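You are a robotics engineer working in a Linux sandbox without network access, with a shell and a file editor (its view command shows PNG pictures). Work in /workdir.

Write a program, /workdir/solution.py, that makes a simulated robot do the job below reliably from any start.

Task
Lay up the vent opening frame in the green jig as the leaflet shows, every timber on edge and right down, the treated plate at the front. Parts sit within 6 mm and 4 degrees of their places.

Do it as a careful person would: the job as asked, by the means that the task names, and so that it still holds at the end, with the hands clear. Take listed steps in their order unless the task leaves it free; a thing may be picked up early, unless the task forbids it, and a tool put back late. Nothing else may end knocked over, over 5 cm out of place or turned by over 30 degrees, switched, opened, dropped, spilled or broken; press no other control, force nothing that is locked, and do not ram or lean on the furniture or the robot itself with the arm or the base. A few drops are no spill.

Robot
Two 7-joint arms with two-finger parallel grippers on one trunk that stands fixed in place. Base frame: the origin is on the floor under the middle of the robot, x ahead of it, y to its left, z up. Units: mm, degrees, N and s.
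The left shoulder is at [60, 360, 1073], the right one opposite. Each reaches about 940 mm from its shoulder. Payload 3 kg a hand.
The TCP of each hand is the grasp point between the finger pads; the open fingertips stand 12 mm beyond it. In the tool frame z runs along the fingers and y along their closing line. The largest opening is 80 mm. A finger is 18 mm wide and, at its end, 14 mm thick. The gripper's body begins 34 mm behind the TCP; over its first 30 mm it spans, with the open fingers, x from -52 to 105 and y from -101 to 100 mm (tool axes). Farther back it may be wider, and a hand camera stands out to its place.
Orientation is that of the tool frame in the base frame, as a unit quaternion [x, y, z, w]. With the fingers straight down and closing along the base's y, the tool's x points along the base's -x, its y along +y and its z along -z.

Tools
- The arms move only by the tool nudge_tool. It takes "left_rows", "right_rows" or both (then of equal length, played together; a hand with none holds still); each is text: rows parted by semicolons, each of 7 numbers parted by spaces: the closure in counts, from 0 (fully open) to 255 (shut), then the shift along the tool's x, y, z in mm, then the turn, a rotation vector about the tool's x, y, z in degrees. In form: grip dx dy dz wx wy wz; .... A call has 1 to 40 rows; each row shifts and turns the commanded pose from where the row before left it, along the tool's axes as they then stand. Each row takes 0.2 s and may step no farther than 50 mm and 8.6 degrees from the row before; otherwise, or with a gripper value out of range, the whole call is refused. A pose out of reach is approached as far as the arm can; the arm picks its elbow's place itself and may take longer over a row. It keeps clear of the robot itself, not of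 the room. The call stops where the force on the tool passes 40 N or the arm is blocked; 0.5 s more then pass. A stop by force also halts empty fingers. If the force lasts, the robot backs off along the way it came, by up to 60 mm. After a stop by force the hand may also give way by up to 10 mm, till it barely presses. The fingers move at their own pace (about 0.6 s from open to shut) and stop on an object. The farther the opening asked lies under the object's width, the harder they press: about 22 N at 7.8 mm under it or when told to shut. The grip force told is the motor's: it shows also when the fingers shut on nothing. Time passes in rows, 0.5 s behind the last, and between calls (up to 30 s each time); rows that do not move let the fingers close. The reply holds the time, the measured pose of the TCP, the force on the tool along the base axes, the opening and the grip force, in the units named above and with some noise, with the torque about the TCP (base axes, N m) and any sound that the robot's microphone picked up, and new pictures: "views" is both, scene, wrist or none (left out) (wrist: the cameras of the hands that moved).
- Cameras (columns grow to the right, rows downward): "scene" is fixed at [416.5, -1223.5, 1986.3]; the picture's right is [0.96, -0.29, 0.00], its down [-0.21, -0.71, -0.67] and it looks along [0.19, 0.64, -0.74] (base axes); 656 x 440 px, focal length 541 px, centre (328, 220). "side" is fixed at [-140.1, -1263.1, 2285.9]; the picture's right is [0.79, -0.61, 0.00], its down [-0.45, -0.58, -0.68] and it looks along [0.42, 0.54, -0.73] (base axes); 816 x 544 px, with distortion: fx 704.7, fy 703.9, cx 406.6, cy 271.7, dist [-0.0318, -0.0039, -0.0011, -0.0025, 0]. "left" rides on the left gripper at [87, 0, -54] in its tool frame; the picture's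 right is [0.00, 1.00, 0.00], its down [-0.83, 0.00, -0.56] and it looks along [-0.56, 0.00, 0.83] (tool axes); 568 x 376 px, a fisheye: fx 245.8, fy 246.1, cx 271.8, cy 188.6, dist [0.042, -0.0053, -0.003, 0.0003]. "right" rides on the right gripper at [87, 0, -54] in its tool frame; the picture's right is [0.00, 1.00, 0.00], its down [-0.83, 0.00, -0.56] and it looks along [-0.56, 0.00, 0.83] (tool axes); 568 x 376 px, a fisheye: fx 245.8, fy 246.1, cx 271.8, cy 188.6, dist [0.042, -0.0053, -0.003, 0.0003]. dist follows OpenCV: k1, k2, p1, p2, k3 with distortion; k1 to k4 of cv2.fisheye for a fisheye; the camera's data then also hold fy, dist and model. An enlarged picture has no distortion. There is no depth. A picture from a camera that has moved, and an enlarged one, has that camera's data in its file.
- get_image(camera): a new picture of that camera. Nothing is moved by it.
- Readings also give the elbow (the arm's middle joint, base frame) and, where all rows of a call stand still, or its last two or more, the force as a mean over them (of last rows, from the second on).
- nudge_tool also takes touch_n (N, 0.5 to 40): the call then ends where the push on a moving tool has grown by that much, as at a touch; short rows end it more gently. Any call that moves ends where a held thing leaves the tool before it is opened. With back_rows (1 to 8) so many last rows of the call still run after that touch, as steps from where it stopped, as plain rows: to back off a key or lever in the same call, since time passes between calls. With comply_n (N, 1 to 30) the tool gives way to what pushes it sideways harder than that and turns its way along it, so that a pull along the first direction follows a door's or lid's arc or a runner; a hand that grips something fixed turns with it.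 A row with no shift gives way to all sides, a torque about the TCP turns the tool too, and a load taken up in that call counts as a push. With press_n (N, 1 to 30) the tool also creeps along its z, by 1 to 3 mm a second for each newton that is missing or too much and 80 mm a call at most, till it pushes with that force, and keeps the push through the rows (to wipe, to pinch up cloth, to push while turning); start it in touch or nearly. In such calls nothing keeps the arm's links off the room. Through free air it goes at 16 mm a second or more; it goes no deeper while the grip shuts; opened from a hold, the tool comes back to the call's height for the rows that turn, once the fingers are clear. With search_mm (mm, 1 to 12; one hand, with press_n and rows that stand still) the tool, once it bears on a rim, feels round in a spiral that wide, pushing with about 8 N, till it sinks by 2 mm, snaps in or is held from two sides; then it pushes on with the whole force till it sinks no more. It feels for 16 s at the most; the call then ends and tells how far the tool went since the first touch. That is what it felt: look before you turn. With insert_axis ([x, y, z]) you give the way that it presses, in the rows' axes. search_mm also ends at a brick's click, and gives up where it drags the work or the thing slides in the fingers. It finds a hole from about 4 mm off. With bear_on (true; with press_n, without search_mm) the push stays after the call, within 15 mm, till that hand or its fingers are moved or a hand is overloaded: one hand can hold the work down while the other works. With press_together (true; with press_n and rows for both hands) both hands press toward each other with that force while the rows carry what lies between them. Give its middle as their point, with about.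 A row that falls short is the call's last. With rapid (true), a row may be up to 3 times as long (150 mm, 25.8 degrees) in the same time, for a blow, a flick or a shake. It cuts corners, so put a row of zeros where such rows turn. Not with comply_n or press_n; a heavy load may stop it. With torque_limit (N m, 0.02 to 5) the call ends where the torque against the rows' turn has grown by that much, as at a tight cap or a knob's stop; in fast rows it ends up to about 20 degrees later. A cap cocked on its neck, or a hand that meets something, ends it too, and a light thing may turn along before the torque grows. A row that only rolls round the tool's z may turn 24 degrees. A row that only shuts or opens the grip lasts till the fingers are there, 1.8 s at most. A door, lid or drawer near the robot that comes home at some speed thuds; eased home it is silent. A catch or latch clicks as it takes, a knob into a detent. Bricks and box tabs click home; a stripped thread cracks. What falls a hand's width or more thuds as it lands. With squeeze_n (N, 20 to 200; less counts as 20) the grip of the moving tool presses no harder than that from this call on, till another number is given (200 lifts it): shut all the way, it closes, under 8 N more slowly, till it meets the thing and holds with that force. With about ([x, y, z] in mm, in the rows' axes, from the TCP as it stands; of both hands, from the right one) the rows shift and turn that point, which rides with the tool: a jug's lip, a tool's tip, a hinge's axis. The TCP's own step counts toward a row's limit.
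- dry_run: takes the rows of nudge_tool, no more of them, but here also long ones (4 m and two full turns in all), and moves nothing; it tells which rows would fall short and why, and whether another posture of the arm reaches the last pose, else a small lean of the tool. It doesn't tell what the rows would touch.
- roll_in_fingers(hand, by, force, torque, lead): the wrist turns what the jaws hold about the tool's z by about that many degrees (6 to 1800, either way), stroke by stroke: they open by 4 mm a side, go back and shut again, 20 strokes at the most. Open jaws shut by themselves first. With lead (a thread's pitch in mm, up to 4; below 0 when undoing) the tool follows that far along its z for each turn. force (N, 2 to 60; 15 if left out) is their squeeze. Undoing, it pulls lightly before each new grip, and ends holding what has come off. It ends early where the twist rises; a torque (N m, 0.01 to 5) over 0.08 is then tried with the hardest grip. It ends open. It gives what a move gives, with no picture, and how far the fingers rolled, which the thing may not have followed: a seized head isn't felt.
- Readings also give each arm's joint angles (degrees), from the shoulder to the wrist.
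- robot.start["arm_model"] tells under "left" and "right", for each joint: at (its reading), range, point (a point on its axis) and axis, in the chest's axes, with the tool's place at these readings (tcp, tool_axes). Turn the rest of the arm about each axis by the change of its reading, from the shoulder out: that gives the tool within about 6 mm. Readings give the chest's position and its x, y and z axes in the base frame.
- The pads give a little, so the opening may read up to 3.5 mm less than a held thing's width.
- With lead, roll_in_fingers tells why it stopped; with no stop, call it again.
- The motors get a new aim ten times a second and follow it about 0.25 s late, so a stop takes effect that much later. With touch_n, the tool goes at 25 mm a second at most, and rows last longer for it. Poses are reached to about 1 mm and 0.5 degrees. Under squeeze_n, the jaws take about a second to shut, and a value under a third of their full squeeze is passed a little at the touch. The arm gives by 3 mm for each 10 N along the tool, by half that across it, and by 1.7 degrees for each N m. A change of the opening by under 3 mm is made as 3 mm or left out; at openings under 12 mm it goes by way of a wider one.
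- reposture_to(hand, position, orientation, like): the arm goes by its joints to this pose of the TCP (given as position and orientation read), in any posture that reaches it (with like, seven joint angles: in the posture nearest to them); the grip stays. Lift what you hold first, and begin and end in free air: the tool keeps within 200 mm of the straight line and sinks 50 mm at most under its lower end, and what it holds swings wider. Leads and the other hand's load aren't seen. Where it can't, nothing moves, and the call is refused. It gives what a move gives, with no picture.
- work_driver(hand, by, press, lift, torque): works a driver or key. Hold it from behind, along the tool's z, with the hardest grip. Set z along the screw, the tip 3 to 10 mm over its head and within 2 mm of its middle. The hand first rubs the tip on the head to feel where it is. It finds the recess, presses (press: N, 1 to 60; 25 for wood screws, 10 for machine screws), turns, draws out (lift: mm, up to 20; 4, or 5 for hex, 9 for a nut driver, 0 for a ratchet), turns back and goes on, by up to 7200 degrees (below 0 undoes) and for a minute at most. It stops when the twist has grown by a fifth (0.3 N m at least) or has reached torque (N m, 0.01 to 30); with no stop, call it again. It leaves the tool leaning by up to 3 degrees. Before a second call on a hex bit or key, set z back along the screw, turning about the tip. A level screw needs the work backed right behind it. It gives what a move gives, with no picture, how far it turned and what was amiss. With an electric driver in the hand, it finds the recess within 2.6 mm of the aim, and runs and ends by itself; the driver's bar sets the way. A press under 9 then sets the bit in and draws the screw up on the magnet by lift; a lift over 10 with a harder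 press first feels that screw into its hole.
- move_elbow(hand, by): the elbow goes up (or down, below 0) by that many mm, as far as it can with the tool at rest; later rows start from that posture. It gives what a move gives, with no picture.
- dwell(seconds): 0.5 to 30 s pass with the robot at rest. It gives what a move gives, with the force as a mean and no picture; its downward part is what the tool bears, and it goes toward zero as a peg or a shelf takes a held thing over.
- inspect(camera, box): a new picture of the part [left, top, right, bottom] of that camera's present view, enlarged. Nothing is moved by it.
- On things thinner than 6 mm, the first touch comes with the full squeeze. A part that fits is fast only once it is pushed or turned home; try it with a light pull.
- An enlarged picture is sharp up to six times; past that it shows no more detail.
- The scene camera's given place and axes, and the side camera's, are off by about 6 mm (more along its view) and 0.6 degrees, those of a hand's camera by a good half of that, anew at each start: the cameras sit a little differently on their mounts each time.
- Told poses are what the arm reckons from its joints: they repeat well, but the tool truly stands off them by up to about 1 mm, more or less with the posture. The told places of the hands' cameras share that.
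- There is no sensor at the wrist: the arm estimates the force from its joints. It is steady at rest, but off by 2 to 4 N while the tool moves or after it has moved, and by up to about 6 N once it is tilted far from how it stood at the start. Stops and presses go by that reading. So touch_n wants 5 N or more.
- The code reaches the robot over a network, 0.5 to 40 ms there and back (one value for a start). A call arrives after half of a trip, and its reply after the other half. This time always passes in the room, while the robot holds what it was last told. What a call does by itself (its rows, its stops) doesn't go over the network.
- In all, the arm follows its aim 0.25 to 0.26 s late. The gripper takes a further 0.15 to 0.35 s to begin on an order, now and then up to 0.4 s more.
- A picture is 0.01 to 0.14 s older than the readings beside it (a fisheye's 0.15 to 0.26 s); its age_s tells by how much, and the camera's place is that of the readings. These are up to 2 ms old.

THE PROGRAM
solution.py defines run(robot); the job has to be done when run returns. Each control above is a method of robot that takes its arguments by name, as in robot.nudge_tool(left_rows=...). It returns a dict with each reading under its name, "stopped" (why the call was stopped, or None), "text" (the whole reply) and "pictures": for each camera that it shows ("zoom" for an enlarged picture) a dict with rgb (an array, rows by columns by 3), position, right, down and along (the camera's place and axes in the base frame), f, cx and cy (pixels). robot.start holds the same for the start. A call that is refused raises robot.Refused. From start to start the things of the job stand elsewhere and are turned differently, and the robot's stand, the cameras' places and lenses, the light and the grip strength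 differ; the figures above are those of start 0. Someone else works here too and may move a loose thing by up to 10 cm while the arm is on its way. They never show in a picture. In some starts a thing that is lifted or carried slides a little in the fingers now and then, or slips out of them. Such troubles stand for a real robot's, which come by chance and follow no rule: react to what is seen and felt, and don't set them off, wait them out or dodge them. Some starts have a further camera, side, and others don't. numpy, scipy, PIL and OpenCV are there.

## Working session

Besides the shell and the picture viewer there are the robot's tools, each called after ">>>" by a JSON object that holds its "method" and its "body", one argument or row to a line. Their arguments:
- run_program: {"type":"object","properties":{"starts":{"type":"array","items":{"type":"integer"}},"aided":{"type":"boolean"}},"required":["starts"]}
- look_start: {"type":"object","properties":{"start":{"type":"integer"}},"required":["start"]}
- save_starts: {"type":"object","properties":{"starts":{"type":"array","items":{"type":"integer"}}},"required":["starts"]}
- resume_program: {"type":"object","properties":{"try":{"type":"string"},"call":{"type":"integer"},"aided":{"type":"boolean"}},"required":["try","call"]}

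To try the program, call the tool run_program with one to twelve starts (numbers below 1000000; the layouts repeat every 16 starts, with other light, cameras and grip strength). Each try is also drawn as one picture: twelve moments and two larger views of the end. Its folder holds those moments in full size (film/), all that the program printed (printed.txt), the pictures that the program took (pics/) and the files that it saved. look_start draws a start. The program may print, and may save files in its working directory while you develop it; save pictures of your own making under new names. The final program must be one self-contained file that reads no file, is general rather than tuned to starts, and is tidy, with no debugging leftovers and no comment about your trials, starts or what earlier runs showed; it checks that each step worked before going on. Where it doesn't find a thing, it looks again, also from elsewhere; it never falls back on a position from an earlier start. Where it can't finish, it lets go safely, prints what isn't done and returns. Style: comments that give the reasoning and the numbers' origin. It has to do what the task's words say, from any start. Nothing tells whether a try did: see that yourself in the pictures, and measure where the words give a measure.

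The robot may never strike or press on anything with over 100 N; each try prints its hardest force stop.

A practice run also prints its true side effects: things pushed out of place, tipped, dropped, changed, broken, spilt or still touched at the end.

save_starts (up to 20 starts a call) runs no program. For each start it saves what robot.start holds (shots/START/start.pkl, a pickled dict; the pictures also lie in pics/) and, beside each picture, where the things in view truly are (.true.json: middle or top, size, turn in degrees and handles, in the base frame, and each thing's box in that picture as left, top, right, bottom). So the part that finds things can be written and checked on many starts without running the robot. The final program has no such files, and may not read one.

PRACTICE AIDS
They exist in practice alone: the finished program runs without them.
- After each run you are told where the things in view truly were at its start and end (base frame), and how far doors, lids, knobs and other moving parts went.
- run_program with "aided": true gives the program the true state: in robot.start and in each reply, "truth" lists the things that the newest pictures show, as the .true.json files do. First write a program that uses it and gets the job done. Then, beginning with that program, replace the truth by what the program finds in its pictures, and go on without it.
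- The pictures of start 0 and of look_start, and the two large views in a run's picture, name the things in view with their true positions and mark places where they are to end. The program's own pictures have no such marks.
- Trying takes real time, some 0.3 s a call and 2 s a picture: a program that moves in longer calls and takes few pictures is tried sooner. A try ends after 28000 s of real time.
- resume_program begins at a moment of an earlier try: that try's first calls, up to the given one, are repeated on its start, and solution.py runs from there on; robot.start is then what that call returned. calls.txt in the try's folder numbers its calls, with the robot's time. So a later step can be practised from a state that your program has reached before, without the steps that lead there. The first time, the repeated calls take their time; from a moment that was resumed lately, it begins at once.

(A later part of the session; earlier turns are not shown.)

```bash
cd /workdir; cat src/a_base.py src/f_plan.py
```

```text
"""Lays up the vent opening frame in the green jig.

The leaflet's order is: both plates, king studs, headers, jack studs, cripples, sill.
Every joint has 1 mm of play, so each hand first calibrates its camera against the jig.
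From then on all places are in the jig's frame: origin in the middle of its floor, x toward
the top plate, y to the left, z up. Units are mm, degrees and N.
"""
import collections
import contextlib
import functools
import itertools

import cv2
import numpy as np
from scipy.spatial.transform import Rotation

# ---------------------------------------------------------------- the work

THICK, HIGH = 38.0, 89.0        # section of a 2x4 on edge
WEIGHT = 0.0154                 # N for each mm of length: a plate weighs 7.4 N
CHAMFER = 3.0                   # eased edges along the grain
LENGTH = {"sole plate": 482.0, "top plate": 482.0, "king stud": 284.0, "header": 404.0,
          "jack stud": 206.0, "cripple": 70.0, "sill": 326.0}

# The jig, as measured with the hand cameras and by touch: an 18 mm board that carries a
# 20 mm fence and three blocks, all 38 mm high. Rows are x from, x to, y from, y to.
RIM, BENCH = 38.0, -18.0
INSIDE = np.array([182.0, 242.0])
JIG_PARTS = [(-202, -182, -242, 242), (182, 202, -242, 242), (-202, 202, 242, 262),
             (-202, 202, -262, -242), (-32, 64, -163, 163), (-142, -72, 20, 124),
             (-142, -72, -124, -20)]
JIG_BEVEL = 1.5
BOARD = np.array([214.0, 274.0])

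# ---------------------------------------------------------------- the robot

TIP = 12.2                      # fingertips beyond the TCP
SHOULDER = {"left": (60.0, 360.0, 1073.0), "right": (60.0, -360.0, 1073.0)}
# From the arm model: the wrist lies 207 mm behind the TCP and 88 mm beside the tool's axis,
# and at most 719 mm from the shoulder. The last joint turns from -209 to 119 degrees.
WRIST_BACK, WRIST_SIDE, WRIST_NEAR, WRIST_REACH = 207.0, 88.0, 260.0, 711.0
UPPER_ARM, FOREARM = 327.0, 393.0
LAST_JOINT = (-195.0, 105.0)
POSTURE = [0, 0, 0, 120, 0, 60, 0]     # elbow up, with the turning joints in mid-range
PARKING = {"left": (470.0, 590.0, 1200.0), "right": (470.0, -590.0, 1200.0)}
X, Y, Z = np.eye(3)
DOWN = np.diag([-1.0, 1.0, -1.0])   # fingers down, closing along y, camera toward the robot


def unit(v):
    return v / (np.linalg.norm(v, axis=-1, keepdims=True) + 1e-12)


def turn(axis, degrees):
    return cv2.Rodrigues(np.radians(degrees) * np.asarray(axis, float))[0]


def turn_of(matrix):
    """The rotation vector of a matrix, in degrees."""
    return Rotation.from_matrix(matrix).as_rotvec(degrees=True)


def axes_from(x, y):
    return np.array([x, y, np.cross(x, y)]).T


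def lattice(xs, ys, zs):
    return np.array(list(itertools.product(xs, ys, zs)), float)


class Pose:
    """A rigid transform: a place p and axes R (as columns)."""

    def __init__(self, p=(0, 0, 0), R=np.eye(3)):
        self.p, self.R = np.array(p, float), np.array(R, float)

    def __matmul__(self, other):
        return Pose(self.p + self.R @ other.p, self.R @ other.R)

    def inv(self):
        return Pose(-self.p @ self.R, self.R.T)

    def apply(self, points):
        return np.asarray(points, float) @ self.R.T + self.p

    def local(self, points):
        return (np.asarray(points, float) - self.p) @ self.R

    def shifted(self, by):
        return Pose(self.p + by, self.R)

    def nudged(self, step):
        """Moved by a shift (mm) and a turn (degrees), both along its own axes."""
        return self @ Pose(step[:3], turn(step[3:], 1.0))

    def turned(self, axis, degrees, about):
        R = turn(axis, degrees)
        return Pose(about + R @ (self.p - about), R @ self.R)

    def heading(self):
        return np.degrees(np.arctan2(self.R[1, 0], self.R[0, 0]))


# The hand camera's nominal mount in the tool frame: it looks 34.2 degrees off the fingers.
MOUNT = Pose((87, 0, -54), turn(Y, -34.2) @ turn(Z, 90))


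# ---------------------------------------------------------------- planning

DIP = 12.0                      # how deep an end is set in before it is pushed home
SHORT = 27.0                    # room for an open finger between a timber and its neighbour
LEANS = range(-30, 31, 5)       # of a hand that grips, about its closing line
DEPTHS = (18, 12, 8, 4)         # of its TCP under the top of the timber
HEADROOM = 24.0                 # under a carried timber, which may slide in the fingers


class Slot:
    """A timber's place in the jig, and the way into it.

    The end that points toward goes in first, at the height entry, where the timber first
    meets something; it is then aside by so many mm from the wall that it comes to lie beside.
    """

    def __init__(self, step, kind, x, y, toward, beside, entry, aside):
        self.step, self.kind, self.toward, self.beside = step, kind, toward, beside
        self.entry, self.aside = entry, aside
        self.sideways = np.cross(Z, toward)
        self.box = Box.timber(kind, Pose((x, y, HIGH / 2), axes_from(toward, self.sideways)))
        self.shaft = Box(self.box.pose.shifted(HIGH * Z), self.box.half + (0, 0, HIGH - 5))
        # Leading by two dips keeps the other end a dip clear. A cripple's far end is free.
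        self.tilt = 0.0 if kind == "cripple" else np.degrees(2 * DIP / LENGTH[kind])
        self.home = toward if kind == "cripple" else beside     # the way in which it can slide

    def posed(self, flip, roll, height, along=0.0, across=0.0, tilt=0.0):
        """The timber on its way in. It rolls toward the robot where the arm is too short."""
        foot = self.box.pose.p * (1, 1, 0)
        pose = self.box.pose @ Pose(R=turn(Z, flip))
        pose = pose.turned(Y, -roll, foot - X * THICK / 2)
        pose = pose.turned(self.sideways, tilt, foot + self.toward * self.box.half[0] + Z * DIP)
        return pose.shifted(Z * height + along * self.toward + across * self.beside)

    def holds(self, timber):
        """Whether the timber sits here: within 6 mm and 4 degrees, less what the eye may err."""
        return (np.linalg.norm(timber.pose.p - self.box.pose.p) < 5 and self.aligned(timber, 3)
                and timber.heights()[1] < HIGH + 4)

    def aligned(self, timber, degrees):
        cosines = abs(np.diag(self.box.pose.R.T @ timber.pose.R))
        return timber.kind == self.kind and cosines.min() > np.cos(np.radians(degrees))

    def lacks(self, timber):
        """How far the timber has yet to slide to be home; 0 if that wouldn't bring it here."""
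        way = self.box.pose.p - timber.pose.p
        short = way @ self.home
        near = 0 < short < 60 and np.linalg.norm(way - short * self.home) < 7
        return short if near and self.aligned(timber, 15) else 0

    def overhang(self, timber):
        """How far the timber has to slide lengthwise for a raised end to drop in; or else 0."""
        along, across, up = self.box.pose.local(timber.pose.p)
        near = abs(along) < self.box.half[0] and abs(across) < 60 and up > 4
        return along if near and self.aligned(timber, 15) else 0


# In the leaflet's order. The places follow from the jig, with 1 mm of play at every joint.
SLOTS = [Slot(1, "sole plate", -162, 0, Y, -X, RIM, 0),
         Slot(2, "top plate", 162, 0, -Y, X, RIM, 3),
         Slot(3, "king stud", 0, -222, -X, -Y, HIGH, 3),
         Slot(3, "king stud", 0, 222, -X, Y, HIGH, 3),
         Slot(4, "header", 123, 0, -Y, X, HIGH, 4),
         Slot(5, "header", 84, 0, -Y, X, HIGH, 4),
         Slot(6, "jack stud", -39, 183, -X, Y, HIGH, 4),
         Slot(6, "jack stud", -39, -183, -X, -Y, HIGH, 4),
         Slot(7, "cripple", -107, 144, -X, Y, HIGH, 4),
         Slot(7, "cripple", -107, -144, -X, -Y, HIGH, 4),
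         Slot(8, "cripple", -107, 0, -X, 0 * Y, HIGH, 0),
         Slot(9, "sill", -52, 0, -Y, -X, HIGH, 4)]
FRAME = [slot.box for slot in SLOTS]

Grasp = collections.namedtuple("Grasp", "cost tool opening")   # the tool in the timber's frame


class Carry(collections.namedtuple("Carry", "cost arm timber grasp goal slot flip roll short way",
                                   defaults=(None, 0, 0, 0, None))):
    """A timber is lifted, and taken to above its slot or to a free spot."""

    def contact(self):
        return self.timber.pose @ self.grasp.tool

    def end(self):
        return self.goal.p

    def room(self):
        last = self.slot.posed(self.flip, self.roll, 0) if self.slot else self.goal
        return (lift(self.timber) + hand_boxes(self.contact(), self.grasp.opening)
                + [self.timber.at(last)] + hand_boxes(last @ self.grasp.tool, self.grasp.opening))


def upright(timber):
    """The pose of the same timber, its axes relabelled so that z doesn't point down."""
    return timber.pose @ Pose(R=turn(X, 180 * (timber.pose.R[2, 2] < 0)))


def face_up(timber):
    """In the timber's frame, axes whose z stands on the face to grip it from, and its size in them.

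    That is its top edge, but a cripple fits the jaws however it lies.
    """
    axis = abs(timber.pose.R[2]).argmax() if timber.kind == "cripple" else 2
    axes = np.roll(np.eye(3), axis - 2, 0) @ turn(X, 180 * (timber.pose.R[2, axis] < 0))
    return Pose(R=axes), abs(axes.T) @ timber.half


def lift(timber):
    """The room that it takes to lift the timber."""
    return [timber.shifted(height * Z) for height in (12, 40, 80)]


def grasps(arm, timber, solids, leans=LEANS):
    """The grasps by which the arm can lift the timber, cheapest first.

    A deep grip from straight above the middle is best. Leaning the hand and gripping off the
    middle gain reach.
    """
    face, half = face_up(timber)
    up = (timber.pose @ face).R[:, 2]
    if up[2] < 0.55 or gaps(lift(timber), solids).min() < -4:
        return []
    found = []
    for across in np.flatnonzero(half[:2] < 38):
        width, length = 2 * half[across], 2 * half[1 - across]
        # The pads hold about 0.12 N m against swinging.
        offsets = [u for u in (0, -10, 10, -20, 20, -28, 28)
                   if abs(u) * LENGTH[timber.kind] * WEIGHT < 90 and abs(u) < length / 2 - 12]
        options = []
        for spin, lean, depth, offset in itertools.product((0, 180), leans, DEPTHS, offsets):
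            tool = (face @ Pose(R=turn(Z, 90 * (1 - across) + spin))
                    @ Pose((offset, 0, half[2] - depth), DOWN @ turn(Y, lean)))
            pose = timber.pose @ tool
            if pose.R[2, 2] < -0.6 and arm.reaches(pose) and arm.reaches(pose.shifted(70 * Z)):
                cost = 0.4 * abs(lean) + 18 - depth + 4 * max(12 - depth, 0) + 0.6 * abs(offset)
                options.append((cost + 0.1 * (width - THICK), tool, pose, pose.shifted(35 * up)))
        for play in (14, 9, 6):
            if not options:
                break
            opening = min(width + play, 80)
            costs, tools, poses, before = zip(*options)
            room = np.minimum(hand_room(poses, opening, solids), hand_room(before, opening, solids))
            # The fingers' backs may ease a neighbour aside by a little, but their tips must fit.
            free = (room > (0.5, 0.5, -3, -3, 3, 3, 3, 3, 3)).all(1)
            free &= hand_room(poses, opening, [timber])[:, 4:].min(1) > 3
            found += [Grasp(costs[i] + 0.5 * (14 - play) + 3 * max(4 - room[i, 2:4].min(), 0),
                            tools[i], opening) for i in np.flatnonzero(free)]
            options = list(itertools.compress(options, ~free))
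    return sorted(found, key=lambda grasp: grasp.cost)


def release_height(tool, solids, opening):
    """How far above this pose the hand must stay, as its fingers don't fit between timbers."""
    free = hand_room([tool.shifted(h * Z) for h in range(45)], opening, solids).min(1) > 2
    return free.argmax() if free.any() else np.inf


def effort(arm, timber, grasp, goal):
    """The cost of a grasp, and of carrying and turning the timber with it."""
    first, last = (arm.twist((pose @ grasp.tool).R) for pose in (timber.pose, goal))
    return (grasp.cost + 0.1 * abs(first - last) + 0.02 * abs(first)
            + 0.1 * np.linalg.norm(goal.p - timber.pose.p)
            + 0.03 * np.linalg.norm(goal.p - arm.shoulder))


def into_slot(arm, timber, options, slot, solids):
    """The plans that take the timber straight to the slot, if that is free.

    Where a neighbour leaves no room for a finger, the timber is stood a finger's width short
    of its place, to be pushed home. Where there is no room for that either, its neighbours
    guide it down the last bit.
    """
    if gaps([slot.shaft], solids).min() < -4:
        return
    slides = gaps([slot.shaft.shifted(-SHORT * slot.home)], solids).min() > -4
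    for grasp, flip in itertools.product(options, (0, 180)):
        opening = min(round(timber.at(Pose()).extent(grasp.tool.R[:, 1])) + 10, 80)
        for short, roll in itertools.product((0, SHORT)[:1 + slides],
                                             (0, 3, 6, 9, 12) if slot.toward[1] else (0,)):
            above, rest = (slot.posed(flip, roll, *place).shifted(-short * slot.home) for place in
                           ((slot.entry + HEADROOM + 5, -4, -slot.aside, slot.tilt), (0,)))
            if arm.reaches(above @ grasp.tool) and arm.reaches(rest @ grasp.tool):
                drop = release_height(rest @ grasp.tool, solids, opening)
                if drop < (1 if slides else 30):
                    cost = effort(arm, timber, grasp, above) + 1.5 * roll + 0.5 * drop + 0.7 * short
                    yield Carry(cost, arm, timber, grasp, above, slot, flip, roll, short)
                    break


def free_spots(timber, solids, area, helper):
    """Where the timber could be put down, each with a price; the nearer the helper arm the less.

    They lie on the bench beside the jig. If that is full, the vent block serves as a shelf.
    """
    face, half = face_up(timber)
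    (x0, y0), (x1, y1) = area
    headings = (0, -15, 15, -30, 30, 90)
    places = [((x, y, BENCH), heading) for x in np.arange(x0, x1, 20) for y in np.arange(y0, y1, 15)
              for heading in headings if abs(y) > BOARD[1] + 30] + [((16, 0, RIM), 90)]
    spots = [timber.at(Pose(foot + half[2] * Z, turn(Z, heading)) @ face.inv())
             for foot, heading in places]
    things = [solid for solid in solids if solid is not TABLE]
    room = np.concatenate([gaps(spots[i:i + 500], things).min(1)
                           for i in range(0, len(spots), 500)])
    room[-1] = gaps(spots[-1:], [solid for solid in solids if solid not in FIXED]).min()
    # Within 740 mm of its shoulder, an arm takes a timber from straight above.
    middles = np.array([spot.pose.p for spot in spots])
    prices = 2 * np.maximum(np.linalg.norm((middles - helper.shoulder)[:, :2], axis=1) - 740, 0)
    # A fallen cripple is to be taken up by a hand that leans low, and is 220 mm wide.
    prices += 2 * np.maximum((35 if timber.tilt() < 55 else 110) - room, 0)
    prices += 1.5 * np.maximum(x0 + 100 - middles[:, 0], 0)     # a fall there may end on the floor
    prices[-1] += 150
    order = np.argsort(prices + 0.1 * np.linalg.norm(middles - timber.pose.p, axis=1))
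    return [(prices[i], spots[i]) for i in order if room[i] > 14]


def onto_spots(arm, timber, options, spots, solids):
    """The best few plans that put the timber down, for each of up to 20 well separated spots."""
    def plans(price, spot):
        for grasp, flip in itertools.product(options[:12], (0, 180)):
            over = 180 * ((spot.pose @ grasp.tool).R[2, 2] > 0)     # the held end goes on top
            goal = spot.pose.turned(Z, flip, spot.pose.p) @ Pose(R=turn(X, over))
            down = goal @ grasp.tool
            if (down.R[2, 2] < -0.55 and arm.reaches(down) and arm.reaches(down.shifted(130 * Z))
                    and hand_room([down], grasp.opening, solids).min() > 4):
                yield Carry(price + effort(arm, timber, grasp, goal), arm, timber, grasp, goal)

    found = {}
    for price, spot in spots:
        cell = (*np.rint(spot.pose.p / 50), *np.rint(1.5 * spot.pose.R[0]))
        if len(found) < 20 and cell not in found and (some := list(plans(price, spot))):
            found[cell] = sorted(some, key=lambda plan: plan.cost)[:3]
    return sum(found.values(), [])


def route(arm, timber, tool, goal, solids):
    """The timber's poses from where it is to above the goal, as low as is safe.

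    It turns before it travels if it can: across the rows it has the most to rest on. To
    swing clear of the leaflet it may first have to be drawn toward the robot. One from the
    front goes inward first, so that it wouldn't fall off the bench.
    """
    def raised(pose, level):
        return pose.shifted(Z * max(level - timber.at(pose).heights()[0], 0))

    def clear(one, other):
        tools = [arm.between(one @ tool, other @ tool, part) for part in np.linspace(0, 1, 25)]
        sagging = [timber.at((t @ tool.inv()).shifted((9 - HEADROOM) * Z)) for t in tools]
        return (all(map(arm.reaches, tools)) and gaps(sagging, solids).min() > 8
                and hand_room(tools, width, solids).min() > 8)

    width = round(timber.at(Pose()).extent(tool.R[:, 1]))
    lowest = max(timber.heights()[0] + HEADROOM, BENCH + 2 * HEADROOM)
    levels = {round(max(solid.heights()[1] + HEADROOM, lowest)) for solid in solids}
    pulls = {min(timber.pose.p[0] + 90, 0), 0, 70, 140}
    ways = [(level + max(0.8 * pull, 0.1 * pull) + part, level, pull, part)
            for level, pull, part in itertools.product(levels, pulls, (0, 0.5, 1))]
    for _, level, pull, part in sorted(ways):
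        start, end = raised(timber.pose, level), raised(goal, level)
        back = start.shifted(-pull * X)
        middle = raised(Pose([*(back.p + part * (end.p - back.p))[:2], 0], end.R), level)
        if clear(back, middle) and clear(middle, end) and (not pull or clear(start, back)):
            return start, back, middle, end
    return None
```

```bash
cd /workdir; cat src/f_strokes.py
```

```text
# ---------------------------------------------------------------- strokes of the shut fingers

# One fingertip holds on wood with a friction of 1.0, but two side by side jostle and slip.
# So the hand always slants a little toward one of them.
SLANTS = (-8, 8, -16, 16, -24, 24)


class Stroke(collections.namedtuple("Stroke", "cost arm timber path sweep press later",
                                    defaults=(None, ()))):
    """The fingers go down to the path's first pose, feel for the timber at its second, and go on.

    The sweep shows the timber on its way. With press, they keep pushing down with so many N.
    Later is the room for the move that this one prepares.
    """

    def contact(self):
        return self.path[1]

    def end(self):
        return self.sweep[-1].pose.p

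    def room(self):
        hand = [box for pose in self.path for box in hand_boxes(pose, 0)]
        return [*self.sweep, *self.later, *hand]


@functools.lru_cache(None)
def fingertip(lean, slant, spin, edge):
    """The tool's pose with the front (edge 1) or back (-1) of its shut tips at the origin.

    The hand leans toward x by lean, and toward y by slant.
    """
    R = turn(Y, lean) @ turn(X, -slant) @ DOWN
    return Pose(-R @ (-9 * edge, -14 * np.sign(-slant), TIP), R @ turn(Z, spin))


def first_free(arm, timber, options, solids):
    """Of (cost, frame, points, tip), the paths with reach and room enough, cheapest first."""
    for cost, frame, points, tip in sorted(options, key=lambda option: option[0]):
        places, R = frame.apply(points + tip.p), frame.R @ tip.R
        places = np.vstack([places, places[[0, -1]] + 30 * Z, places[[0, -1]] + 70 * Z])
        if arm.reaches(Pose(places, R)):
            path = [Pose(place, R) for place in places]
            if hand_room(path[:1], 0, [timber]).min() > 2 and hand_room(path, 0, solids).min() > 2:
                yield cost, path[:-4]


class Section:
    """A fallen timber, seen along the edge over which it is to be tipped up.

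    In the frame of that edge, x points outward, away from the timber, and z up. The timber
    has a roll of 0 when it lies flat, and of 90 when it stands.
    """

    def __init__(self, timber, side):
        R = timber.pose.R
        along, through, inward = R[:, 0], R[:, 1] * np.sign(R[2, 1]), side * R[:, 2]
        self.timber, self.reach = timber, timber.half[0]
        out, up = unit(np.cross(along, Z)), unit(Z - along * along[2])
        out *= -np.sign(out @ inward)
        self.frame = Pose(timber.pose.p - (HIGH * inward + THICK * through) / 2,
                          axes_from(out, np.cross(up, out)))
        self.roll = np.degrees(np.arcsin(inward @ up))

    def rolled(self, roll, wall=np.inf):
        """The flat timber's frame at this roll. Against a wall, its edge slides inward."""
        return Pose(X * min(wall - THICK * np.sin(np.radians(roll)), 0), turn(Y, roll))

    def sweep(self, wall=np.inf):
        flat = (self.frame @ self.rolled(self.roll)).inv() @ self.timber.pose
        return [self.timber.at((self.frame @ self.rolled(roll, wall) @ flat).shifted(3 * Z))
                for roll in np.linspace(self.roll, 90, 5)[1:]]

    def leeway(self, x, z, way, solids):
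        """How far this line along the timber can go, till both its halves are borne."""
        ys, steps = np.linspace(-1, 1, 41) * (self.reach - 3), np.arange(-4, 45, 2)
        points = lattice([x], ys, [z])[:, None] + steps[:, None] * way
        met = (distances(self.frame.apply(points.reshape(-1, 3)), solids) < 0).reshape(len(ys), -1)
        free = np.where(met.any(1), steps[met.argmax(1)] - 1, 200)
        # It comes to rest on the pair of points that leaves its middle the least way.
        (one, other), (first, second) = (np.meshgrid(a[:18], a[-18:]) for a in (ys, free))
        return max(((first * other - second * one) / (other - one)).min(), 0)

    def places(self, most):
        """Where along the timber the fingers may work, and how they may slant, with the cost."""
        return [(0.12 * abs(y) + 0.6 * abs(slant) - 5, y * Y, slant)
                for y in np.linspace(-most, most, 9) * (self.reach - 20) for slant in SLANTS]

    def rakes(self, sink):
        """The tips press on the upper face by its outer edge, and draw that down and outward.

        They follow the edge's arc, inside it so as to bear on it, till the timber falls onto
        its edge at a roll of 70 degrees; it comes up between the gripper's body and the camera.
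        The path comes from a model of the section, with an arm that gives 0.5 mm a newton.
        An edge that doesn't rest on anything first sinks by so much.
        """
        press = 3 + 1.2 * WEIGHT * LENGTH[self.timber.kind]
        touch = self.rolled(self.roll + 0.8 * sink).apply((-8, 0, THICK))
        arc = [(x, 0, z - part * press)
               for x, z, part in ((5, 38, 1), (15, 31, 0.7), (18, 22, 0.3), (16, 12, 0))]
        points = np.array([touch + (14 + sink) * Z, touch, touch - press * Z,
                           *(point for point in arc if point[0] > touch[0] + 2),
                           (THICK + 5, 0, 15)]) - sink * Z
        return [(cost, self.frame, points + aside, fingertip(8, slant, 0, -1))
                for cost, aside, slant in self.places(0.6)]

    def levers(self, wall):
        """The tips take the inner side up along its arc.

        They get under its corner if that is high enough. Otherwise they lift it by friction,
        bearing on the side by 3 mm, or by 5 where it lies flat.
        """
        steps = [(part, self.rolled(self.roll + part * (85 - self.roll), wall))
                 for part in np.linspace(0, 1, 8)]
        bear = 3 if self.roll > 20 else 5
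        side = [pose.apply((bear * (1 - 0.4 * part) - HIGH, 0, THICK - 14 + min(12 * part, 4)))
                for part, pose in steps]
        under = [pose.apply((1 - HIGH, 0, 1)) + (3.5, 0, 3 * part - 10) for part, pose in steps]
        options = []
        for extra, arc, lead in ((12, side, bear), (0, under, 1.5))[:1 + (self.roll > 25)]:
            touch = arc[0] - lead * X
            points = np.array([touch - 5 * X, touch, *arc, arc[-1] + (-3, 0, 15)])
            options += [(extra + cost + 0.4 * abs(lean - 10), self.frame, points + aside,
                         fingertip(-lean, slant, spin, 1))
                        for cost, aside, slant in self.places(0.95)
                        for lean in (4, 10, 20, 30) for spin in (0, 180)]
        return options


def tippings(arm, timber, solids):
    """The strokes that stand a fallen timber up; the less sure, the more they cost.

    A rake wants free room on the outer side, and something there to land on. A lever wants a
    wall on that side, unless the timber is already a third of the way up.
    """
    for section in (Section(timber, side) for side in (-1, 1)):
        if not -10 < section.roll < 84:
            continue
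        x, _, z = section.rolled(section.roll).apply((0, 0, THICK - CHAMFER))
        gap = section.leeway(x, max(z - 5, 12), X, solids)
        ways = []
        if section.roll < 50:
            sink, land = (section.leeway(x, 0, -Z, solids) for x in (-2, THICK - 8))
            squeeze = max(-gaps(section.sweep(), solids).min() - 3, 0)
            doubt = min(2 * sink, 60) + min(1.5 * abs(land - sink), 50)
            doubt += 3 * squeeze + 20 * (squeeze > 0)
            ways.append((doubt, section.rakes(min(sink, 16)), section.sweep()))
        if gap < 5 or section.roll > 22:
            squeeze = max(-gaps(section.sweep(x + gap), solids).min() - 4, 0)
            doubt = 10 * (section.roll < 20) + (gap >= 5) * max(70 - 1.5 * section.roll, 0)
            doubt += 4 * squeeze
            ways.append((doubt, section.levers(x + gap), section.sweep(x + gap)))
        for doubt, options, sweep in ways:
            # It should come to stand well within the 800 mm that a hand pointing down reaches.
            doubt += 50 * (np.linalg.norm((sweep[-1].pose.p - arm.shoulder)[:2]) > 785)
            for cost, path in itertools.islice(first_free(arm, timber, options, solids), 4):
                yield Stroke(doubt + cost, arm, timber, path, sweep)


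def pushes(arm, timber, way, travel, solids):
    """The strokes that push a standing timber so far from behind, as low as the hand can."""
    face = timber.half[abs(way @ timber.pose.R).argmax()]
    frame = Pose(np.append(timber.pose.p[:2], timber.heights()[0]) - way * face,
                 axes_from(way, np.cross(Z, way)))
    options = [(height + 3 * lean + abs(aside), frame, lattice((-7, 0, travel), [aside], [height]),
                fingertip(-lean, 0, spin, 1))
               for height in range(20, 70, 4) for lean in (0, 8, 16)
               for aside in (0, 6, -6) for spin in (0, 180)]
    for cost, path in itertools.islice(first_free(arm, timber, options, solids), 1):
        yield Stroke(cost / 4, arm, timber, path, [timber.shifted(travel * way)])


def drags(arm, timber, way, travel, solids):
    """The strokes that drag a timber so far by pressing on its upper face.

    The tips hold on wood with a friction of 1.0, and wood on the bench with 0.43.
    """
    axis = abs(timber.pose.R[2]).argmax()
    up = timber.pose.R[:, axis] * np.sign(timber.pose.R[2, axis])
    parts = (0, -0.5, 0.5, -0.85, 0.85) if abs(way @ timber.pose.R[:, 0]) > 0.7 else (0,)
    options = []
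    for part, heading, lean, slant in itertools.product(
            parts, range(0, 360, 30), (0, -15, 15, -30, 30), SLANTS[:2]):
        top = timber.pose.apply(X * part * (timber.half[0] - 20)) + up * timber.half[axis]
        frame = Pose(top, turn(Z, timber.pose.heading() + heading))
        points = np.array([14 * Z, 0 * Z, travel * way]) @ frame.R
        tip = fingertip(lean, slant, 0, np.sign(lean))
        options.append((20 * abs(part) + 0.5 * abs(lean) + (heading % 90 > 0), frame, points, tip))
    for cost, path in itertools.islice(first_free(arm, timber, options, solids), 1):
        yield Stroke(cost, arm, timber, path, [timber.shifted(travel * way)],
                     4 + 1.5 * WEIGHT * LENGTH[timber.kind])


def shifts(timber, solids):
    """The ways, along and across the timber, and the distances by which it is free to slide."""
    lying = timber.pose @ face_up(timber)[0]
    for heading in (0, 90, 180, 270):
        way = turn(Z, lying.heading() + heading) @ X
        if heading % 180 == 0:      # with one end propped up, it slides up over its prop
            along = lying.R[:, 0] * np.sign(way @ lying.R[:, 0])
            way = along if along[2] > 0 else way
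        travels = np.arange(4, 170, 4)
        slid = [timber.shifted(travel * way + 4 * Z) for travel in travels]
        blocked = gaps(slid, solids).min(1) < -1
        most = travels[blocked.argmax()] - 2 if blocked.any() else 160
        for travel in {min(travel, most) for travel in (20, 45, 80, 160)}:
            if travel > 4:
                yield way, travel
```

```bash
cd /workdir; cat src/g_job.py | head -330
```

```text
# ---------------------------------------------------------------- the job

MOVES = 90                      # the most moves to make before giving up


def cheapest(moves):
    return min(filter(None, moves), key=lambda move: move.cost, default=None)


class Job:
    def __init__(self, robot):
        self.arms = [Arm(robot, "right"), Arm(robot, "left")]
        self.timbers = []       # those whose place is known, apart from one in a hand
        self.leaflet = None
        self.area = None        # corners of the part of the bench on which timbers stood
        self.parked = set()
        self.made = []          # for each move so far: the timber, the tool at it, and its goal
        self.unclear = []       # timbers that a close look failed to show
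        self.lost = []          # where missing timbers were seen last
        self.stirred = None     # where a timber was lifted since the last search
        self.patience = 0       # the highest cost of a stroke that is still worth a try

    # ------------------------------------------------------------ moving about

    def height(self):
        """A height at which the empty hand clears everything, even with a lean."""
        return max([HIGH] + [t.heights()[1] for t in self.timbers]) + 55

    def park(self, arm):
        """Takes the arm up and out to its side, where the other one never comes."""
        if arm not in self.parked:
            rest = arm.frame.inv() @ Pose(PARKING[arm.name], DOWN)
            try:
                arm.travel(rest, min(max(self.height(), arm.pose.p[2] + 40), rest.p[2]))
            except Mishap:
                if not arm.wound_up():
                    raise
            if arm.wound_up():
                arm.unwind()
            self.parked.add(arm)

    def use(self, arm):
        self.park(next(other for other in self.arms if other is not arm))
        if arm.wound_up():
            self.park(arm)
        self.parked.discard(arm)
        return arm

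    def nearest(self, place):
        return min(self.arms, key=lambda arm: np.linalg.norm(arm.shoulder - place))

    def others(self, timber):
        return [t for t in self.timbers if t is not timber]

    def solids(self, timber=None):
        """All that the hand and this timber must keep clear of."""
        return FIXED + [self.leaflet] + self.others(timber)

    # ------------------------------------------------------------ getting to know the bench

    def find_jig(self, arm):
        """The jig's frame within some mm, from views down onto the bench."""
        for x, y in ((560, -150), (560, 0), (560, -350), (680, -150)):
            R = DOWN @ turn(Y, 10)
            arm.travel(Pose(np.array([x, y, 1250]) - R @ MOUNT.p, R), 0)
            view = arm.picture()
            balance([view])
            frame = spot_jig(view, heights=range(740, 901, 20))
            if frame:
                return frame
        raise Stuck("the jig wasn't found")

    def calibrate(self, arm):
        """Fixes the jig's frame for this arm, and the error of its camera's mount.

        Views with the hand turned both ways tell the two apart; a touch gives the height.
        """
        views = []
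        for x, y, z, twist, lean in ((-130, 60, 330, 0, 10), (-130, 150, 210, 0, 0),
                                     (-110, 90, 210, 90, 0), (-40, 170, 320, 90, 10),
                                     (30, 130, 300, 180, 5), (20, 150, 230, 180, 10)):
            R = turn(Z, -arm.side * twist) @ DOWN @ turn(Y, lean)
            arm.travel(Pose((x, arm.side * y, z) - R @ MOUNT.p, R), self.height())
            views.append(arm.picture())
        arm.cast = balance(views)
        rough = centre_on_paint(views, arm.frame)
        arm.frame, arm.error, _ = calibrate(views, rough, False)
        above = Pose((16, arm.side * 110, RIM + TIP + 25), turn(Z, -arm.side * 90) @ DOWN)
        arm.opening = 0.0
        arm.travel(above, self.height())
        if not arm.feel(above.shifted(-50 * Z), force=7, step=2):
            raise Stuck("the jig's vent block wasn't felt where it was seen")
        arm.frame = arm.frame.shifted(Z * (arm.pose.p[2] - RIM - TIP))
        arm.frame, arm.error, miss = calibrate(views, arm.frame, True)
        arm.opening = 80.0
        arm.move(above.shifted(100 * Z))
        # A good fit misses by 0.3 pixels and agrees with the paint within 6 mm.
        if miss > 1.0 or abs(arm.frame.p - rough.p)[:2].max() > 12:
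            raise Stuck("the jig's edges weren't made out")

    def missing(self):
        kinds = [slot.kind for slot in SLOTS]
        for timber in self.timbers:
            kinds.remove(timber.kind)
        return kinds

    def survey(self, arm):
        """Finds the timbers that stand on this arm's side of the jig."""
        eyes = [(x, arm.side * y, 390) for x, y in
                ((-150, 390), (20, 400), (70, 500), (20, 590), (-150, 570))]
        tops = lattice(range(-280, 361, 80), arm.side * np.arange(300, 681, 76), [BENCH + HIGH])
        views = arm.scan(eyes, tops, self.height())
        region = Box.spanning(-400, 400, arm.side * 270, arm.side * 720, BENCH - 5, 140)
        self.timbers += search(self.missing(), views, region, self.timbers, False)

    def rescan(self, place):
        """Looks round a place, to check the timbers known there and find those that are missing."""
        arm = self.use(self.nearest(place))
        arm.opening = 80.0
        region = Box(Pose((*place[:2], 140)), (380, 380, 165))
        foot, span = place * (1, 1, 0), range(-270, 271, 90)
        eyes = [foot + (x, y, 400) for x, y in
                ((-110, -90), (50, -80), (-20, 0), (50, 80), (-110, 90))]
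        points = foot + lattice(span, span, [HIGH])
        views = arm.scan(eyes, points[points[:, 0] > min(foot[0], -BOARD[0]) - 60], 320)
        doubted = [t for t in self.timbers if self.recheck(t, views) is False
                   or backing(t, views, JIG + self.others(t)) < -0.15]
        self.timbers = [t for t in self.timbers if t not in doubted]
        self.lost += doubted
        if self.missing():
            # The leaflet's drawings mustn't pass for timbers, but a timber may touch its rim.
            known = [Box(self.leaflet.pose, self.leaflet.half - (0, 25, 25)), *self.timbers]
            self.timbers += search(self.missing(), views, region, known, True, self.lost)
        # One that was only covered by another is still where it was.
        for timber in self.lost:
            if timber.kind in self.missing() and gaps([timber], FIXED + self.timbers).min() > -5:
                covered = gaps([timber.shifted(40 * Z)], self.timbers).min() < -5
                if (covered or timber in doubted) and self.recheck(timber, views) is not False:
                    self.timbers.append(timber)
        self.lost = [t for t in self.lost if t.kind in self.missing() and t not in self.timbers]

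    def recheck(self, timber, views):
        """Whether the views show the timber about where it was; None if they show too little."""
        blockers = JIG + self.others(timber)
        top = timber.corners()[np.argsort(timber.corners()[:, 2])[4:]]
        if (sum(view.shows(top, blockers) for view in views) > 1).sum() < 4:
            return None
        return bool(self.refit(timber, views))

    def refit(self, timber, views):
        """Takes the timber's pose from the views; tells how clearly they show it about there."""
        axis = abs(timber.pose.R[2]).argmax()
        free = [(axis + 1) % 3, (axis + 2) % 3, axis + 3] if timber.level() else range(6)
        fitted, clarity = refine(timber, views, JIG + self.others(timber), (9, 6, 4, 2.5), free, 32)
        if clarity <= CLEAR or not same_place(timber, fitted, 10):
            return 0.0
        timber.pose = fitted.pose
        return clarity

    def find_missing(self, place=None):
        """Looks at the place, then all over the bench, till all twelve timbers are known."""
        if place is not None:
            self.rescan(place)
        self.stirred = None
        places = [np.array([x, y, 0.0]) for x in (-100, 120) for y in range(-600, 601, 240)]
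        places.sort(key=lambda other: np.linalg.norm(other - (0 if place is None else place)))
        for other in places:
            if self.missing():
                self.rescan(other)
        # From afar a timber in its slot may seem 6 mm off, so a close look has the last word.
        for timber, slot in itertools.product(self.timbers, SLOTS):
            if same_place(timber, slot.box, 15) and not same_place(timber, slot.box, 3.5):
                self.measure(self.use(self.nearest(timber.pose.p)), timber, slot)
        # A fallen timber may hide another, which will show when the first is moved.
        if self.missing() and all(t.tilt() < 6 and t.heights()[0] < 6 for t in self.timbers):
            raise Stuck("not found: " + ", ".join(self.missing()))

    # ------------------------------------------------------------ one timber

    def confirm(self, timber, views, least):
        """Makes sure of a timber before it is touched.

        One that isn't seen is searched for. If that finds it at the same place, its edges are
        merely faint.
        """
        seen = self.refit(timber, views) > least
        if not (seen or any(same_place(timber, t, 10) for t in self.unclear)):
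            self.timbers.remove(timber)
            self.unclear.append(timber)
            raise Mishap("a timber isn't where it was", timber.pose.p)

    def close_views(self, arm, timber):
        """Views from above the timber's near end, and from both its sides if it doesn't stand."""
        top = timber.heights()[1]
        ends = timber.pose.apply(np.outer((-1, 1), X * timber.half[0])) + Z * timber.extent(Z) / 2
        end = min(ends, key=lambda point: np.linalg.norm(point - arm.shoulder))
        eyes = [np.array([*end[:2], top + 150])]
        if timber.tilt() > 0.5:
            across = unit(np.cross(Z, timber.pose.R[:, 0]))
            eyes += [timber.pose.p + 230 * Z + side * 70 * across for side in (-1, 1)]
        return [arm.look(eye, [end, timber.pose.p], self.height()) for eye in eyes]

    def pick(self, plan):
        """Looks at the timber closely and grips it."""
        arm, timber = self.use(plan.arm), plan.timber
        arm.opening = plan.grasp.opening
        views = self.close_views(arm, timber)
        self.refit(timber, views)
        up = (timber.pose @ face_up(timber)[0]).R[:, 2]
        arm.travel(plan.contact().shifted(70 * up), self.height())
        self.confirm(timber, views + [arm.picture()], SHARP)
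        arm.move(plan.contact().shifted(40 * up))
        self.timbers.remove(timber)
        if arm.feel(plan.contact(), force=12):
            raise Mishap("the fingers met something", timber.pose.p)
        arm.take(timber)

    def carry(self, plan):
        """Takes the held timber to above its goal."""
        arm, timber = plan.arm, plan.arm.carried()
        # The planned route has margin enough for the few mm by which the grip may differ.
        way = (route(arm, timber, arm.held.pose.inv(), plan.goal, self.solids())
               or (timber.pose.shifted(Z * (plan.way[0].p - timber.pose.p)), *plan.way[1:]))
        arm.move(arm.holding(way[0]), step=20)
        arm.check_hold()
        arm.move(*map(arm.holding, way), step=22, spin=6)

    def set_down(self, plan):
        arm = plan.arm
        arm.check_hold()
        arm.move(arm.holding(plan.goal.shifted(16 * Z)), step=20)
        arm.feel(arm.holding(plan.goal.shifted(-3 * Z)), force=10, step=3)
        timber = arm.let_go(plan.grasp.opening)
        self.timbers.append(timber.at(Pose([*timber.pose.p[:2], plan.goal.p[2]], plan.goal.R)))
        arm.move(arm.pose.shifted(60 * Z), step=15)

    def insert(self, plan):
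        """Sets the timber in one end first, pushes that end home, and lowers the other.

        That finds the slot from 2.5 mm off lengthwise; sideways the chamfers guide it by 3 mm.
        """
        arm, slot = plan.arm, plan.slot
        opening = min(arm.held.extent(Y) + 10 + 3 * plan.roll, 80)
        snug = 0.0 if slot.tilt else 1.0     # a cripple stays pushed against the sole plate
        clear, deep, off = slot.entry + DIP + 4, slot.entry - DIP, -slot.aside
        shift = np.zeros(3)

        def at(*place):
            pose = slot.posed(plan.flip, plan.roll, *place)
            return arm.holding(pose.shifted(shift - plan.short * slot.home))

        for miss in (0, 2, -2, 0):
            shift = shift @ slot.toward * slot.toward + miss * slot.sideways
            arm.check_hold()
            arm.move(at(clear, -4, off, slot.tilt), step=15)
            stopped = arm.feel(at(deep, -4, off, slot.tilt), at(deep, 2.5, off, slot.tilt),
                               at(deep, 2.5, off, 0), at(deep - 5, snug, off, 0),
                               at(deep - 8, snug, 0.5, 0), force=25, step=3, spin=0.6)
            swing = arm.check_hold(stopped)
            if abs(swing) > 2.5 and slot.tilt:
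                # It has caught at one end, so it belongs nearer to the other, now lower one.
                shift -= 2 * slot.toward * np.sign(arm.carried().pose.R[:, 0] @ slot.toward
                                                   * arm.carried().pose.R[2, 0])
            elif not stopped:
                height = release_height(at(0, snug, 0.5), self.solids(), opening)
                if arm.feel(at(height or -1.5, snug, 0.5), force=18):
                    arm.check_hold(True)
                # A cripple isn't looked at in the fingers, so it may hang lower than reckoned.
                left = arm.carried().pose.p[2] - HIGH / 2 - height - plan.roll / 3
                if left < (22 if snug else 6):
                    break
            arm.move(arm.pose.shifted(Z * (clear - arm.carried().heights()[0])), step=10)
        else:
            raise Mishap(f"the {slot.kind} doesn't go into its place", slot.box.pose.p)
        timber = arm.let_go(opening)
        self.timbers.append(timber.at(slot.box.pose.shifted(-plan.short * slot.home)))
        arm.move(arm.pose.shifted(60 * Z), step=15)
        if not plan.short:
            self.examine(arm, self.timbers[-1], slot)

    def reach_in(self, stroke, start):
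        """Takes the shut fingers down to where a stroke starts."""
        arm = self.use(stroke.arm)
        arm.opening = 0.0
        clear = max(stroke.timber.heights()[1], HIGH) + TIP + 15
        arm.travel(start.shifted(Z * max(clear - start.p[2], 10)), self.height())
        if arm.feel(start, force=12):
            raise Mishap("the fingers met something", stroke.timber.pose.p)
        return arm

    def push_home(self, stroke, slot):
        """Slides a timber against what it is to lie beside."""
        arm = self.reach_in(stroke, stroke.path[0])
        arm.feel(stroke.path[-1], force=16, step=3)
        back = arm.pose.shifted(-6 * slot.home)
        arm.move(back, back.shifted(90 * Z), step=15)
        stroke.timber.pose = slot.box.pose
        self.examine(arm, stroke.timber, slot)

    def stroke(self, stroke):
        """Tips or slides a timber, and looks what has come of it."""
        arm, timber, planned = self.use(stroke.arm), stroke.timber, stroke.timber.pose
        arm.opening = 80.0
        self.confirm(timber, self.close_views(arm, timber), CLEAR)
        start, touch, *rest = (timber.pose @ planned.inv() @ pose for pose in stroke.path)
        self.reach_in(stroke, start)
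        way = unit(touch.p - start.p)
        if arm.feel(touch.shifted(4 * way), force=5, step=2):
            rest = [pose.shifted(way * ((arm.pose.p - touch.p) @ way)) for pose in rest]
        if stroke.press:
            arm.play([np.zeros(6)] * 3 + arm.rows(rest, 4, 2), press_n=stroke.press)
        else:
            arm.play(arm.rows(rest, 3, 2))
        arm.play(arm.rows([arm.pose.shifted(100 * Z)], 12, 2))
        self.find_missing(stroke.end())

    def measure(self, arm, timber, slot):
        """Looks from both sides whether the timber sits in the slot; if so, takes its pose."""
        arm.opening = 80.0
        above = slot.box.pose.p + Z * (HIGH / 2 + max(170, 1.1 * timber.half[0]))
        views = [arm.look(above + side * 60 * slot.sideways, slot.box.corners()[1::2],
                          self.height()) for side in (-1, 1)]
        blockers = JIG + self.others(timber)
        # An end may be mistaken for the chamfer beside it; the fit is then begun 2 mm off.
        for guess in (slot.box.shifted(off * slot.toward) for off in (0, -2, 2)):
            fitted, clarity = refine(guess, views, blockers, (5, 4, 2.5), (0, 1, 2, 4, 5), 32)
            if clarity > SHARP and slot.holds(fitted):
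                timber.pose = Pose([*fitted.pose.p[:2], HIGH / 2], turn(Z, fitted.pose.heading()))
                return True
```

```bash
cd /workdir; sed -n 331,610p src/g_job.py
```

```text
        return False

    def examine(self, arm, timber, slot):
        """Makes sure of a timber that has just been put into its slot."""
        if not self.measure(arm, timber, slot):
            self.timbers.remove(timber)
            self.lost.append(timber)
            raise Mishap("a timber doesn't sit as it should", timber.pose.p)

    # ------------------------------------------------------------ the order of work

    def loose(self):
        return [t for t in self.timbers if not any(slot.holds(t) for slot in SLOTS)]

    def open_slots(self):
        return [slot for slot in SLOTS if not any(map(slot.holds, self.timbers))]

    def worn(self, move):
        """An extra cost for a move like one made before, so that others get a turn."""
        tool, end = move.contact(), move.end()
        return sum(45 * np.exp(-np.linalg.norm(tool.p - made.p) / 100
                               - np.linalg.norm(tool.R - made.R) / 2
                               - np.linalg.norm(end - ended) / 40)
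                   for timber, made, ended in self.made
                   if timber.kind == move.timber.kind and same_place(timber, move.timber, 30))

    def best_carry(self, plans, solids, useful=lambda plan: True):
        """The cheapest useful plan for which there is a route; a high route costs more."""
        best = None
        plans = [plan._replace(cost=plan.cost + worn) for plan in plans
                 if (worn := self.worn(plan)) < self.patience + 40]
        for plan in sorted(plans, key=lambda plan: plan.cost)[:60]:
            if best and plan.cost >= best.cost - 5:
                break
            way = route(plan.arm, plan.timber, plan.grasp.tool, plan.goal, solids)
            if way and useful(plan):
                cost = plan.cost + 0.5 * max(way[0].p[2] - 1.5 * HIGH - HEADROOM, 0)
                best = plan._replace(cost=cost, way=way) if not best or cost < best.cost else best
        return best

    def best_stroke(self, strokes, *how):
        """The cheapest of these strokes that keeps the timber on the bench and off the leaflet."""
        def astray(timber):
            low, high = self.area + ((-20, -40), (20, 40))
            return (np.linalg.norm(timber.pose.p[:2] - np.clip(timber.pose.p[:2], low, high))
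                    + max(15 - gaps([timber], [self.leaflet]).min(), 0))

        best = cheapest(stroke._replace(cost=stroke.cost + self.worn(stroke))
                        for arm in self.arms for stroke in strokes(arm, *how)
                        if astray(stroke.sweep[-1]) <= astray(stroke.timber))
        return best if best and best.cost < self.patience else None

    def slot_plans(self, timber, slots, solids):
        if timber.tilt() < 55:
            for arm in self.arms:
                options = grasps(arm, timber, solids)
                for slot in slots:
                    yield from into_slot(arm, timber, options, slot, solids)

    def put_aside(self, timber, solids, keep, helper, useful=lambda spot: True, stand=False):
        """A plan to put the timber down on a useful spot outside the room that is to be kept.

        To stand a cripple up, the hand leans by 45 degrees one way, and then the other.
        """
        leans = (-45, 45) if stand else LEANS
        options = [(arm, grasps(arm, timber, solids, leans)) for arm in self.arms]
        if not any(found for _, found in options):
            return None
        after = timber.at(Pose(timber.pose.p)) if stand else timber
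        spots = free_spots(after, solids + keep, self.area, helper)
        plans = [plan for arm, found in options
                 for plan in onto_spots(arm, timber, found, spots, solids)]
        return self.best_carry(plans, solids, lambda plan: useful(timber.at(plan.goal)))

    def tipping(self, timber, solids):
        """A move that stands a fallen timber up. Only a cripple fits the jaws as it lies."""
        if timber.kind == "cripple":
            return self.put_aside(timber, solids, FRAME, self.nearest(timber.pose.p), stand=True)
        return self.best_stroke(tippings, timber, solids)

    def direct(self, timber, slots, solids, keep):
        """A move that takes the timber to one of the slots or, with none, out of the way."""
        if slots:
            return self.best_carry(self.slot_plans(timber, slots, solids), solids)
        return self.put_aside(timber, solids, keep, self.nearest(timber.pose.p))

    def indirect(self, timber, slots, solids, keep):
        """A move that leads to a direct one: to stand the timber up, hand it over or slide it."""
        def grip(spot):
            return cheapest(Carry(grasp.cost, arm, spot, grasp, spot.pose)
                            for arm in self.arms for grasp in grasps(arm, spot, solids)[:1])

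        def useful(spot):
            if fallen:
                return self.tipping(spot, solids)
            return any(self.slot_plans(spot, slots, solids))

        gripped = grip(timber)
        fallen = timber.tilt() > 55 or (timber.tilt() > 6 and not gripped)
        if fallen and (move := self.tipping(timber, solids)):
            return move
        if gripped:
            helper = self.nearest((slots[0].box if slots else timber).pose.p)
            return slots and self.put_aside(timber, solids, keep, helper, useful)
        for slot in slots:
            # It is dragged 8 mm farther, as the arm gives.
            if (off := slot.overhang(timber)) and (move := self.best_stroke(
                    drags, timber, -np.sign(off) * slot.toward, abs(off) + 8, solids)):
                return move
        tries = []
        for way, travel in sorted(shifts(timber, solids), key=lambda shift: shift[1]):
            # A standing timber would topple if it were dragged sideways by its top.
            slide = pushes if not fallen and timber.extent(way) < HIGH * 1.5 else drags
            move = self.best_stroke(slide, timber, way, travel, solids)
            if move:
                after = timber.shifted((travel - 2) * way)
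                later = grip(after) or (fallen and self.tipping(after, solids))
                if later:
                    return move._replace(later=later.room())
                tries.append(move._replace(cost=move.cost + 0.1 * np.linalg.norm(
                    after.pose.p - self.nearest(after.pose.p).shoulder)))
        # As a last resort any slide will do, best toward the robot: it may settle another way.
        return cheapest(tries) if self.patience > 100 else None

    def solve(self, timbers, slots, keep, busy=()):
        """The next move for one of the timbers, or else for the fewest that are in its way."""
        targets = timbers + [slot.box for slot in slots]
        near = [t for t in self.loose() if t not in busy and gaps([t], targets).min() < 110]
        near.sort(key=lambda t: gaps([t], targets).min())
        sets = [list(some) for size in range(4) for some in itertools.combinations(near[:6], size)]
        wedged = set()          # those for which no way out has been found
        for gone, method in itertools.product(sets, (self.direct, self.indirect)):
            move = wedged.isdisjoint(gone) and cheapest(
                method(t, slots, [s for s in self.solids(t) if s not in gone], keep)
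                for t in timbers if t not in gone)
            if move and gone:
                # One that hinders from outside the move's room mustn't end up where it is now.
                room = move.room() + [t for t in gone if gaps([t], move.room()).min() > 10]
                move = self.solve(gone, [], keep + room, [*busy, move.timber])
                wedged.update(gone)
            if move:
                return move
        return None

    def next_move(self):
        """What to do toward filling a slot of the leaflet's next step, and the slot for a push."""
        waiting = self.open_slots()
        slots = [slot for slot in waiting if slot.step == waiting[0].step]
        for slot, timber in itertools.product(SLOTS, self.timbers):
            short = slot.lacks(timber)
            # It is pushed 3 mm past its place, to take up the play of the joints behind it.
            if short and (slot in waiting and timber in self.loose() or slot.holds(timber)
                          and gaps([timber], [s.shaft for s in slots]).min() < -2.5):
                stroke = self.best_stroke(pushes, timber, slot.home, short + 3, self.solids(timber))
                if stroke:
                    return stroke, slot
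        # What has fallen into the jig is seen to first, before it is built in.
        shafts = [slot.shaft for slot in waiting]
        for timber in sorted(self.loose(), key=lambda t: -t.heights()[1]):
            fallen_in = timber.tilt() > 6 and gaps([timber], FRAME).min() < 0
            if fallen_in or gaps([timber], shafts).min() < -2.5:
                move = (timber.kind == slots[0].kind and self.solve([timber], slots, shafts)
                        or self.solve([timber], [], shafts))
                if move:
                    return move, None
        # A cripple far back takes a leaning hand, for which the finished frame leaves no room.
        for timber in self.loose():
            if timber.kind == "cripple" and not any(
                    grasps(arm, timber, FIXED + FRAME) for arm in self.arms):
                move = timber.tilt() < 6 and self.direct(timber, [], self.solids(timber), FRAME)
                if move:
                    return move, None
        return self.solve([t for t in self.loose() if t.kind == slots[0].kind], slots, shafts), None

    def advance(self):
        for timber in self.timbers:
            timber.pose = upright(timber)
        for self.patience in (50, 95, 200):
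            move, slot = self.next_move()
            if move:
                break
            if self.stirred is not None:
                raise Mishap("others may have shifted where a timber was lifted", self.stirred)
        else:
            raise Stuck(f"no {self.open_slots()[0].kind} can be got to its place")
        self.made.append((move.timber.at(move.timber.pose), move.contact(), move.end()))
        if slot:
            self.push_home(move, slot)
        elif isinstance(move, Stroke):
            self.stroke(move)
        else:
            self.pick(move)
            self.carry(move)
            (self.insert if move.slot else self.set_down)(move)
            self.stirred = move.contact().p
            if self.missing():
                self.find_missing(self.stirred)

    def put_back(self, arm):
        """Puts a timber that is still in the hand on a free spot, or else straight down."""
        timber, solids = arm.carried(), self.solids()
        grasp = Grasp(0, arm.held.pose.inv(), min(arm.width + 14, 80))
        spots = free_spots(timber, solids + FRAME, self.area, arm)
        plan = self.best_carry(onto_spots(arm, timber, [grasp], spots, solids), solids)
        with contextlib.suppress(Mishap):
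            if plan:
                self.carry(plan)
                self.set_down(plan)
        if arm.held:
            arm.feel(arm.pose.shifted(Z * (BENCH - 3 - arm.carried().heights()[0])), force=10)
            arm.held = None

    def withdraw(self):
        """After a mishap: frees the hand at work and takes it up."""
        for arm in self.arms:
            if arm not in self.parked:
                if arm.held:
                    self.put_back(arm)
                if arm.opening == 0 and arm.width > 5:
                    arm.grip(min(arm.width + 10, 80))
                arm.play(arm.rows([arm.pose.shifted(Z * max(200 - arm.pose.p[2], 20))], 15, 5))

    def get_ready(self):
        """Finds the jig, the leaflet and the timbers."""
        right, left = self.arms
        right.frame = left.frame = self.find_jig(self.use(right))
        for arm in self.arms:
            arm.frame = right.frame
            self.calibrate(self.use(arm))
            self.survey(arm)
        behind = lattice((250, 450), (-220, 50, 320), (0, 150))
        self.leaflet = find_leaflet(left.scan([(-80, 200, 400), (-80, 0, 400)], behind, 200))
        self.find_missing()
        middles = np.array([t.pose.p[:2] for t in self.timbers])
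        # The bench bears wherever a timber's middle was, and as far back as the jig goes.
        self.area = np.array([middles.min(0) + (20, 0), np.maximum(middles.max(0), (BOARD[0], 0))])

    def work(self):
        """Fills the slots, which takes 17 to 19 moves when nothing goes wrong."""
        doubt = None            # a place to look at before going on
        for _ in range(MOVES):
            try:
                if doubt is not None:
                    self.withdraw()
                    self.find_missing(doubt)
                    doubt = None
                if not self.open_slots():
                    return
                self.advance()
            except Mishap as mishap:
                print("Looking again, as", mishap)
                doubt = mishap.place
        raise Stuck("too many moves have failed")


def run(robot):
    job = Job(robot)
    troubles = (Stuck, Mishap, robot.Refused)
    try:
        job.get_ready()
        job.work()
    except troubles as trouble:
        print("Stopped, as", trouble)
        with contextlib.suppress(*troubles):
            job.withdraw()
    for arm in job.arms:
        with contextlib.suppress(*troubles):
            job.park(arm)
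    if job.open_slots():
        print("Not in place:", ", ".join(slot.kind for slot in job.open_slots()))
    else:
        print("The frame is laid up.")
```

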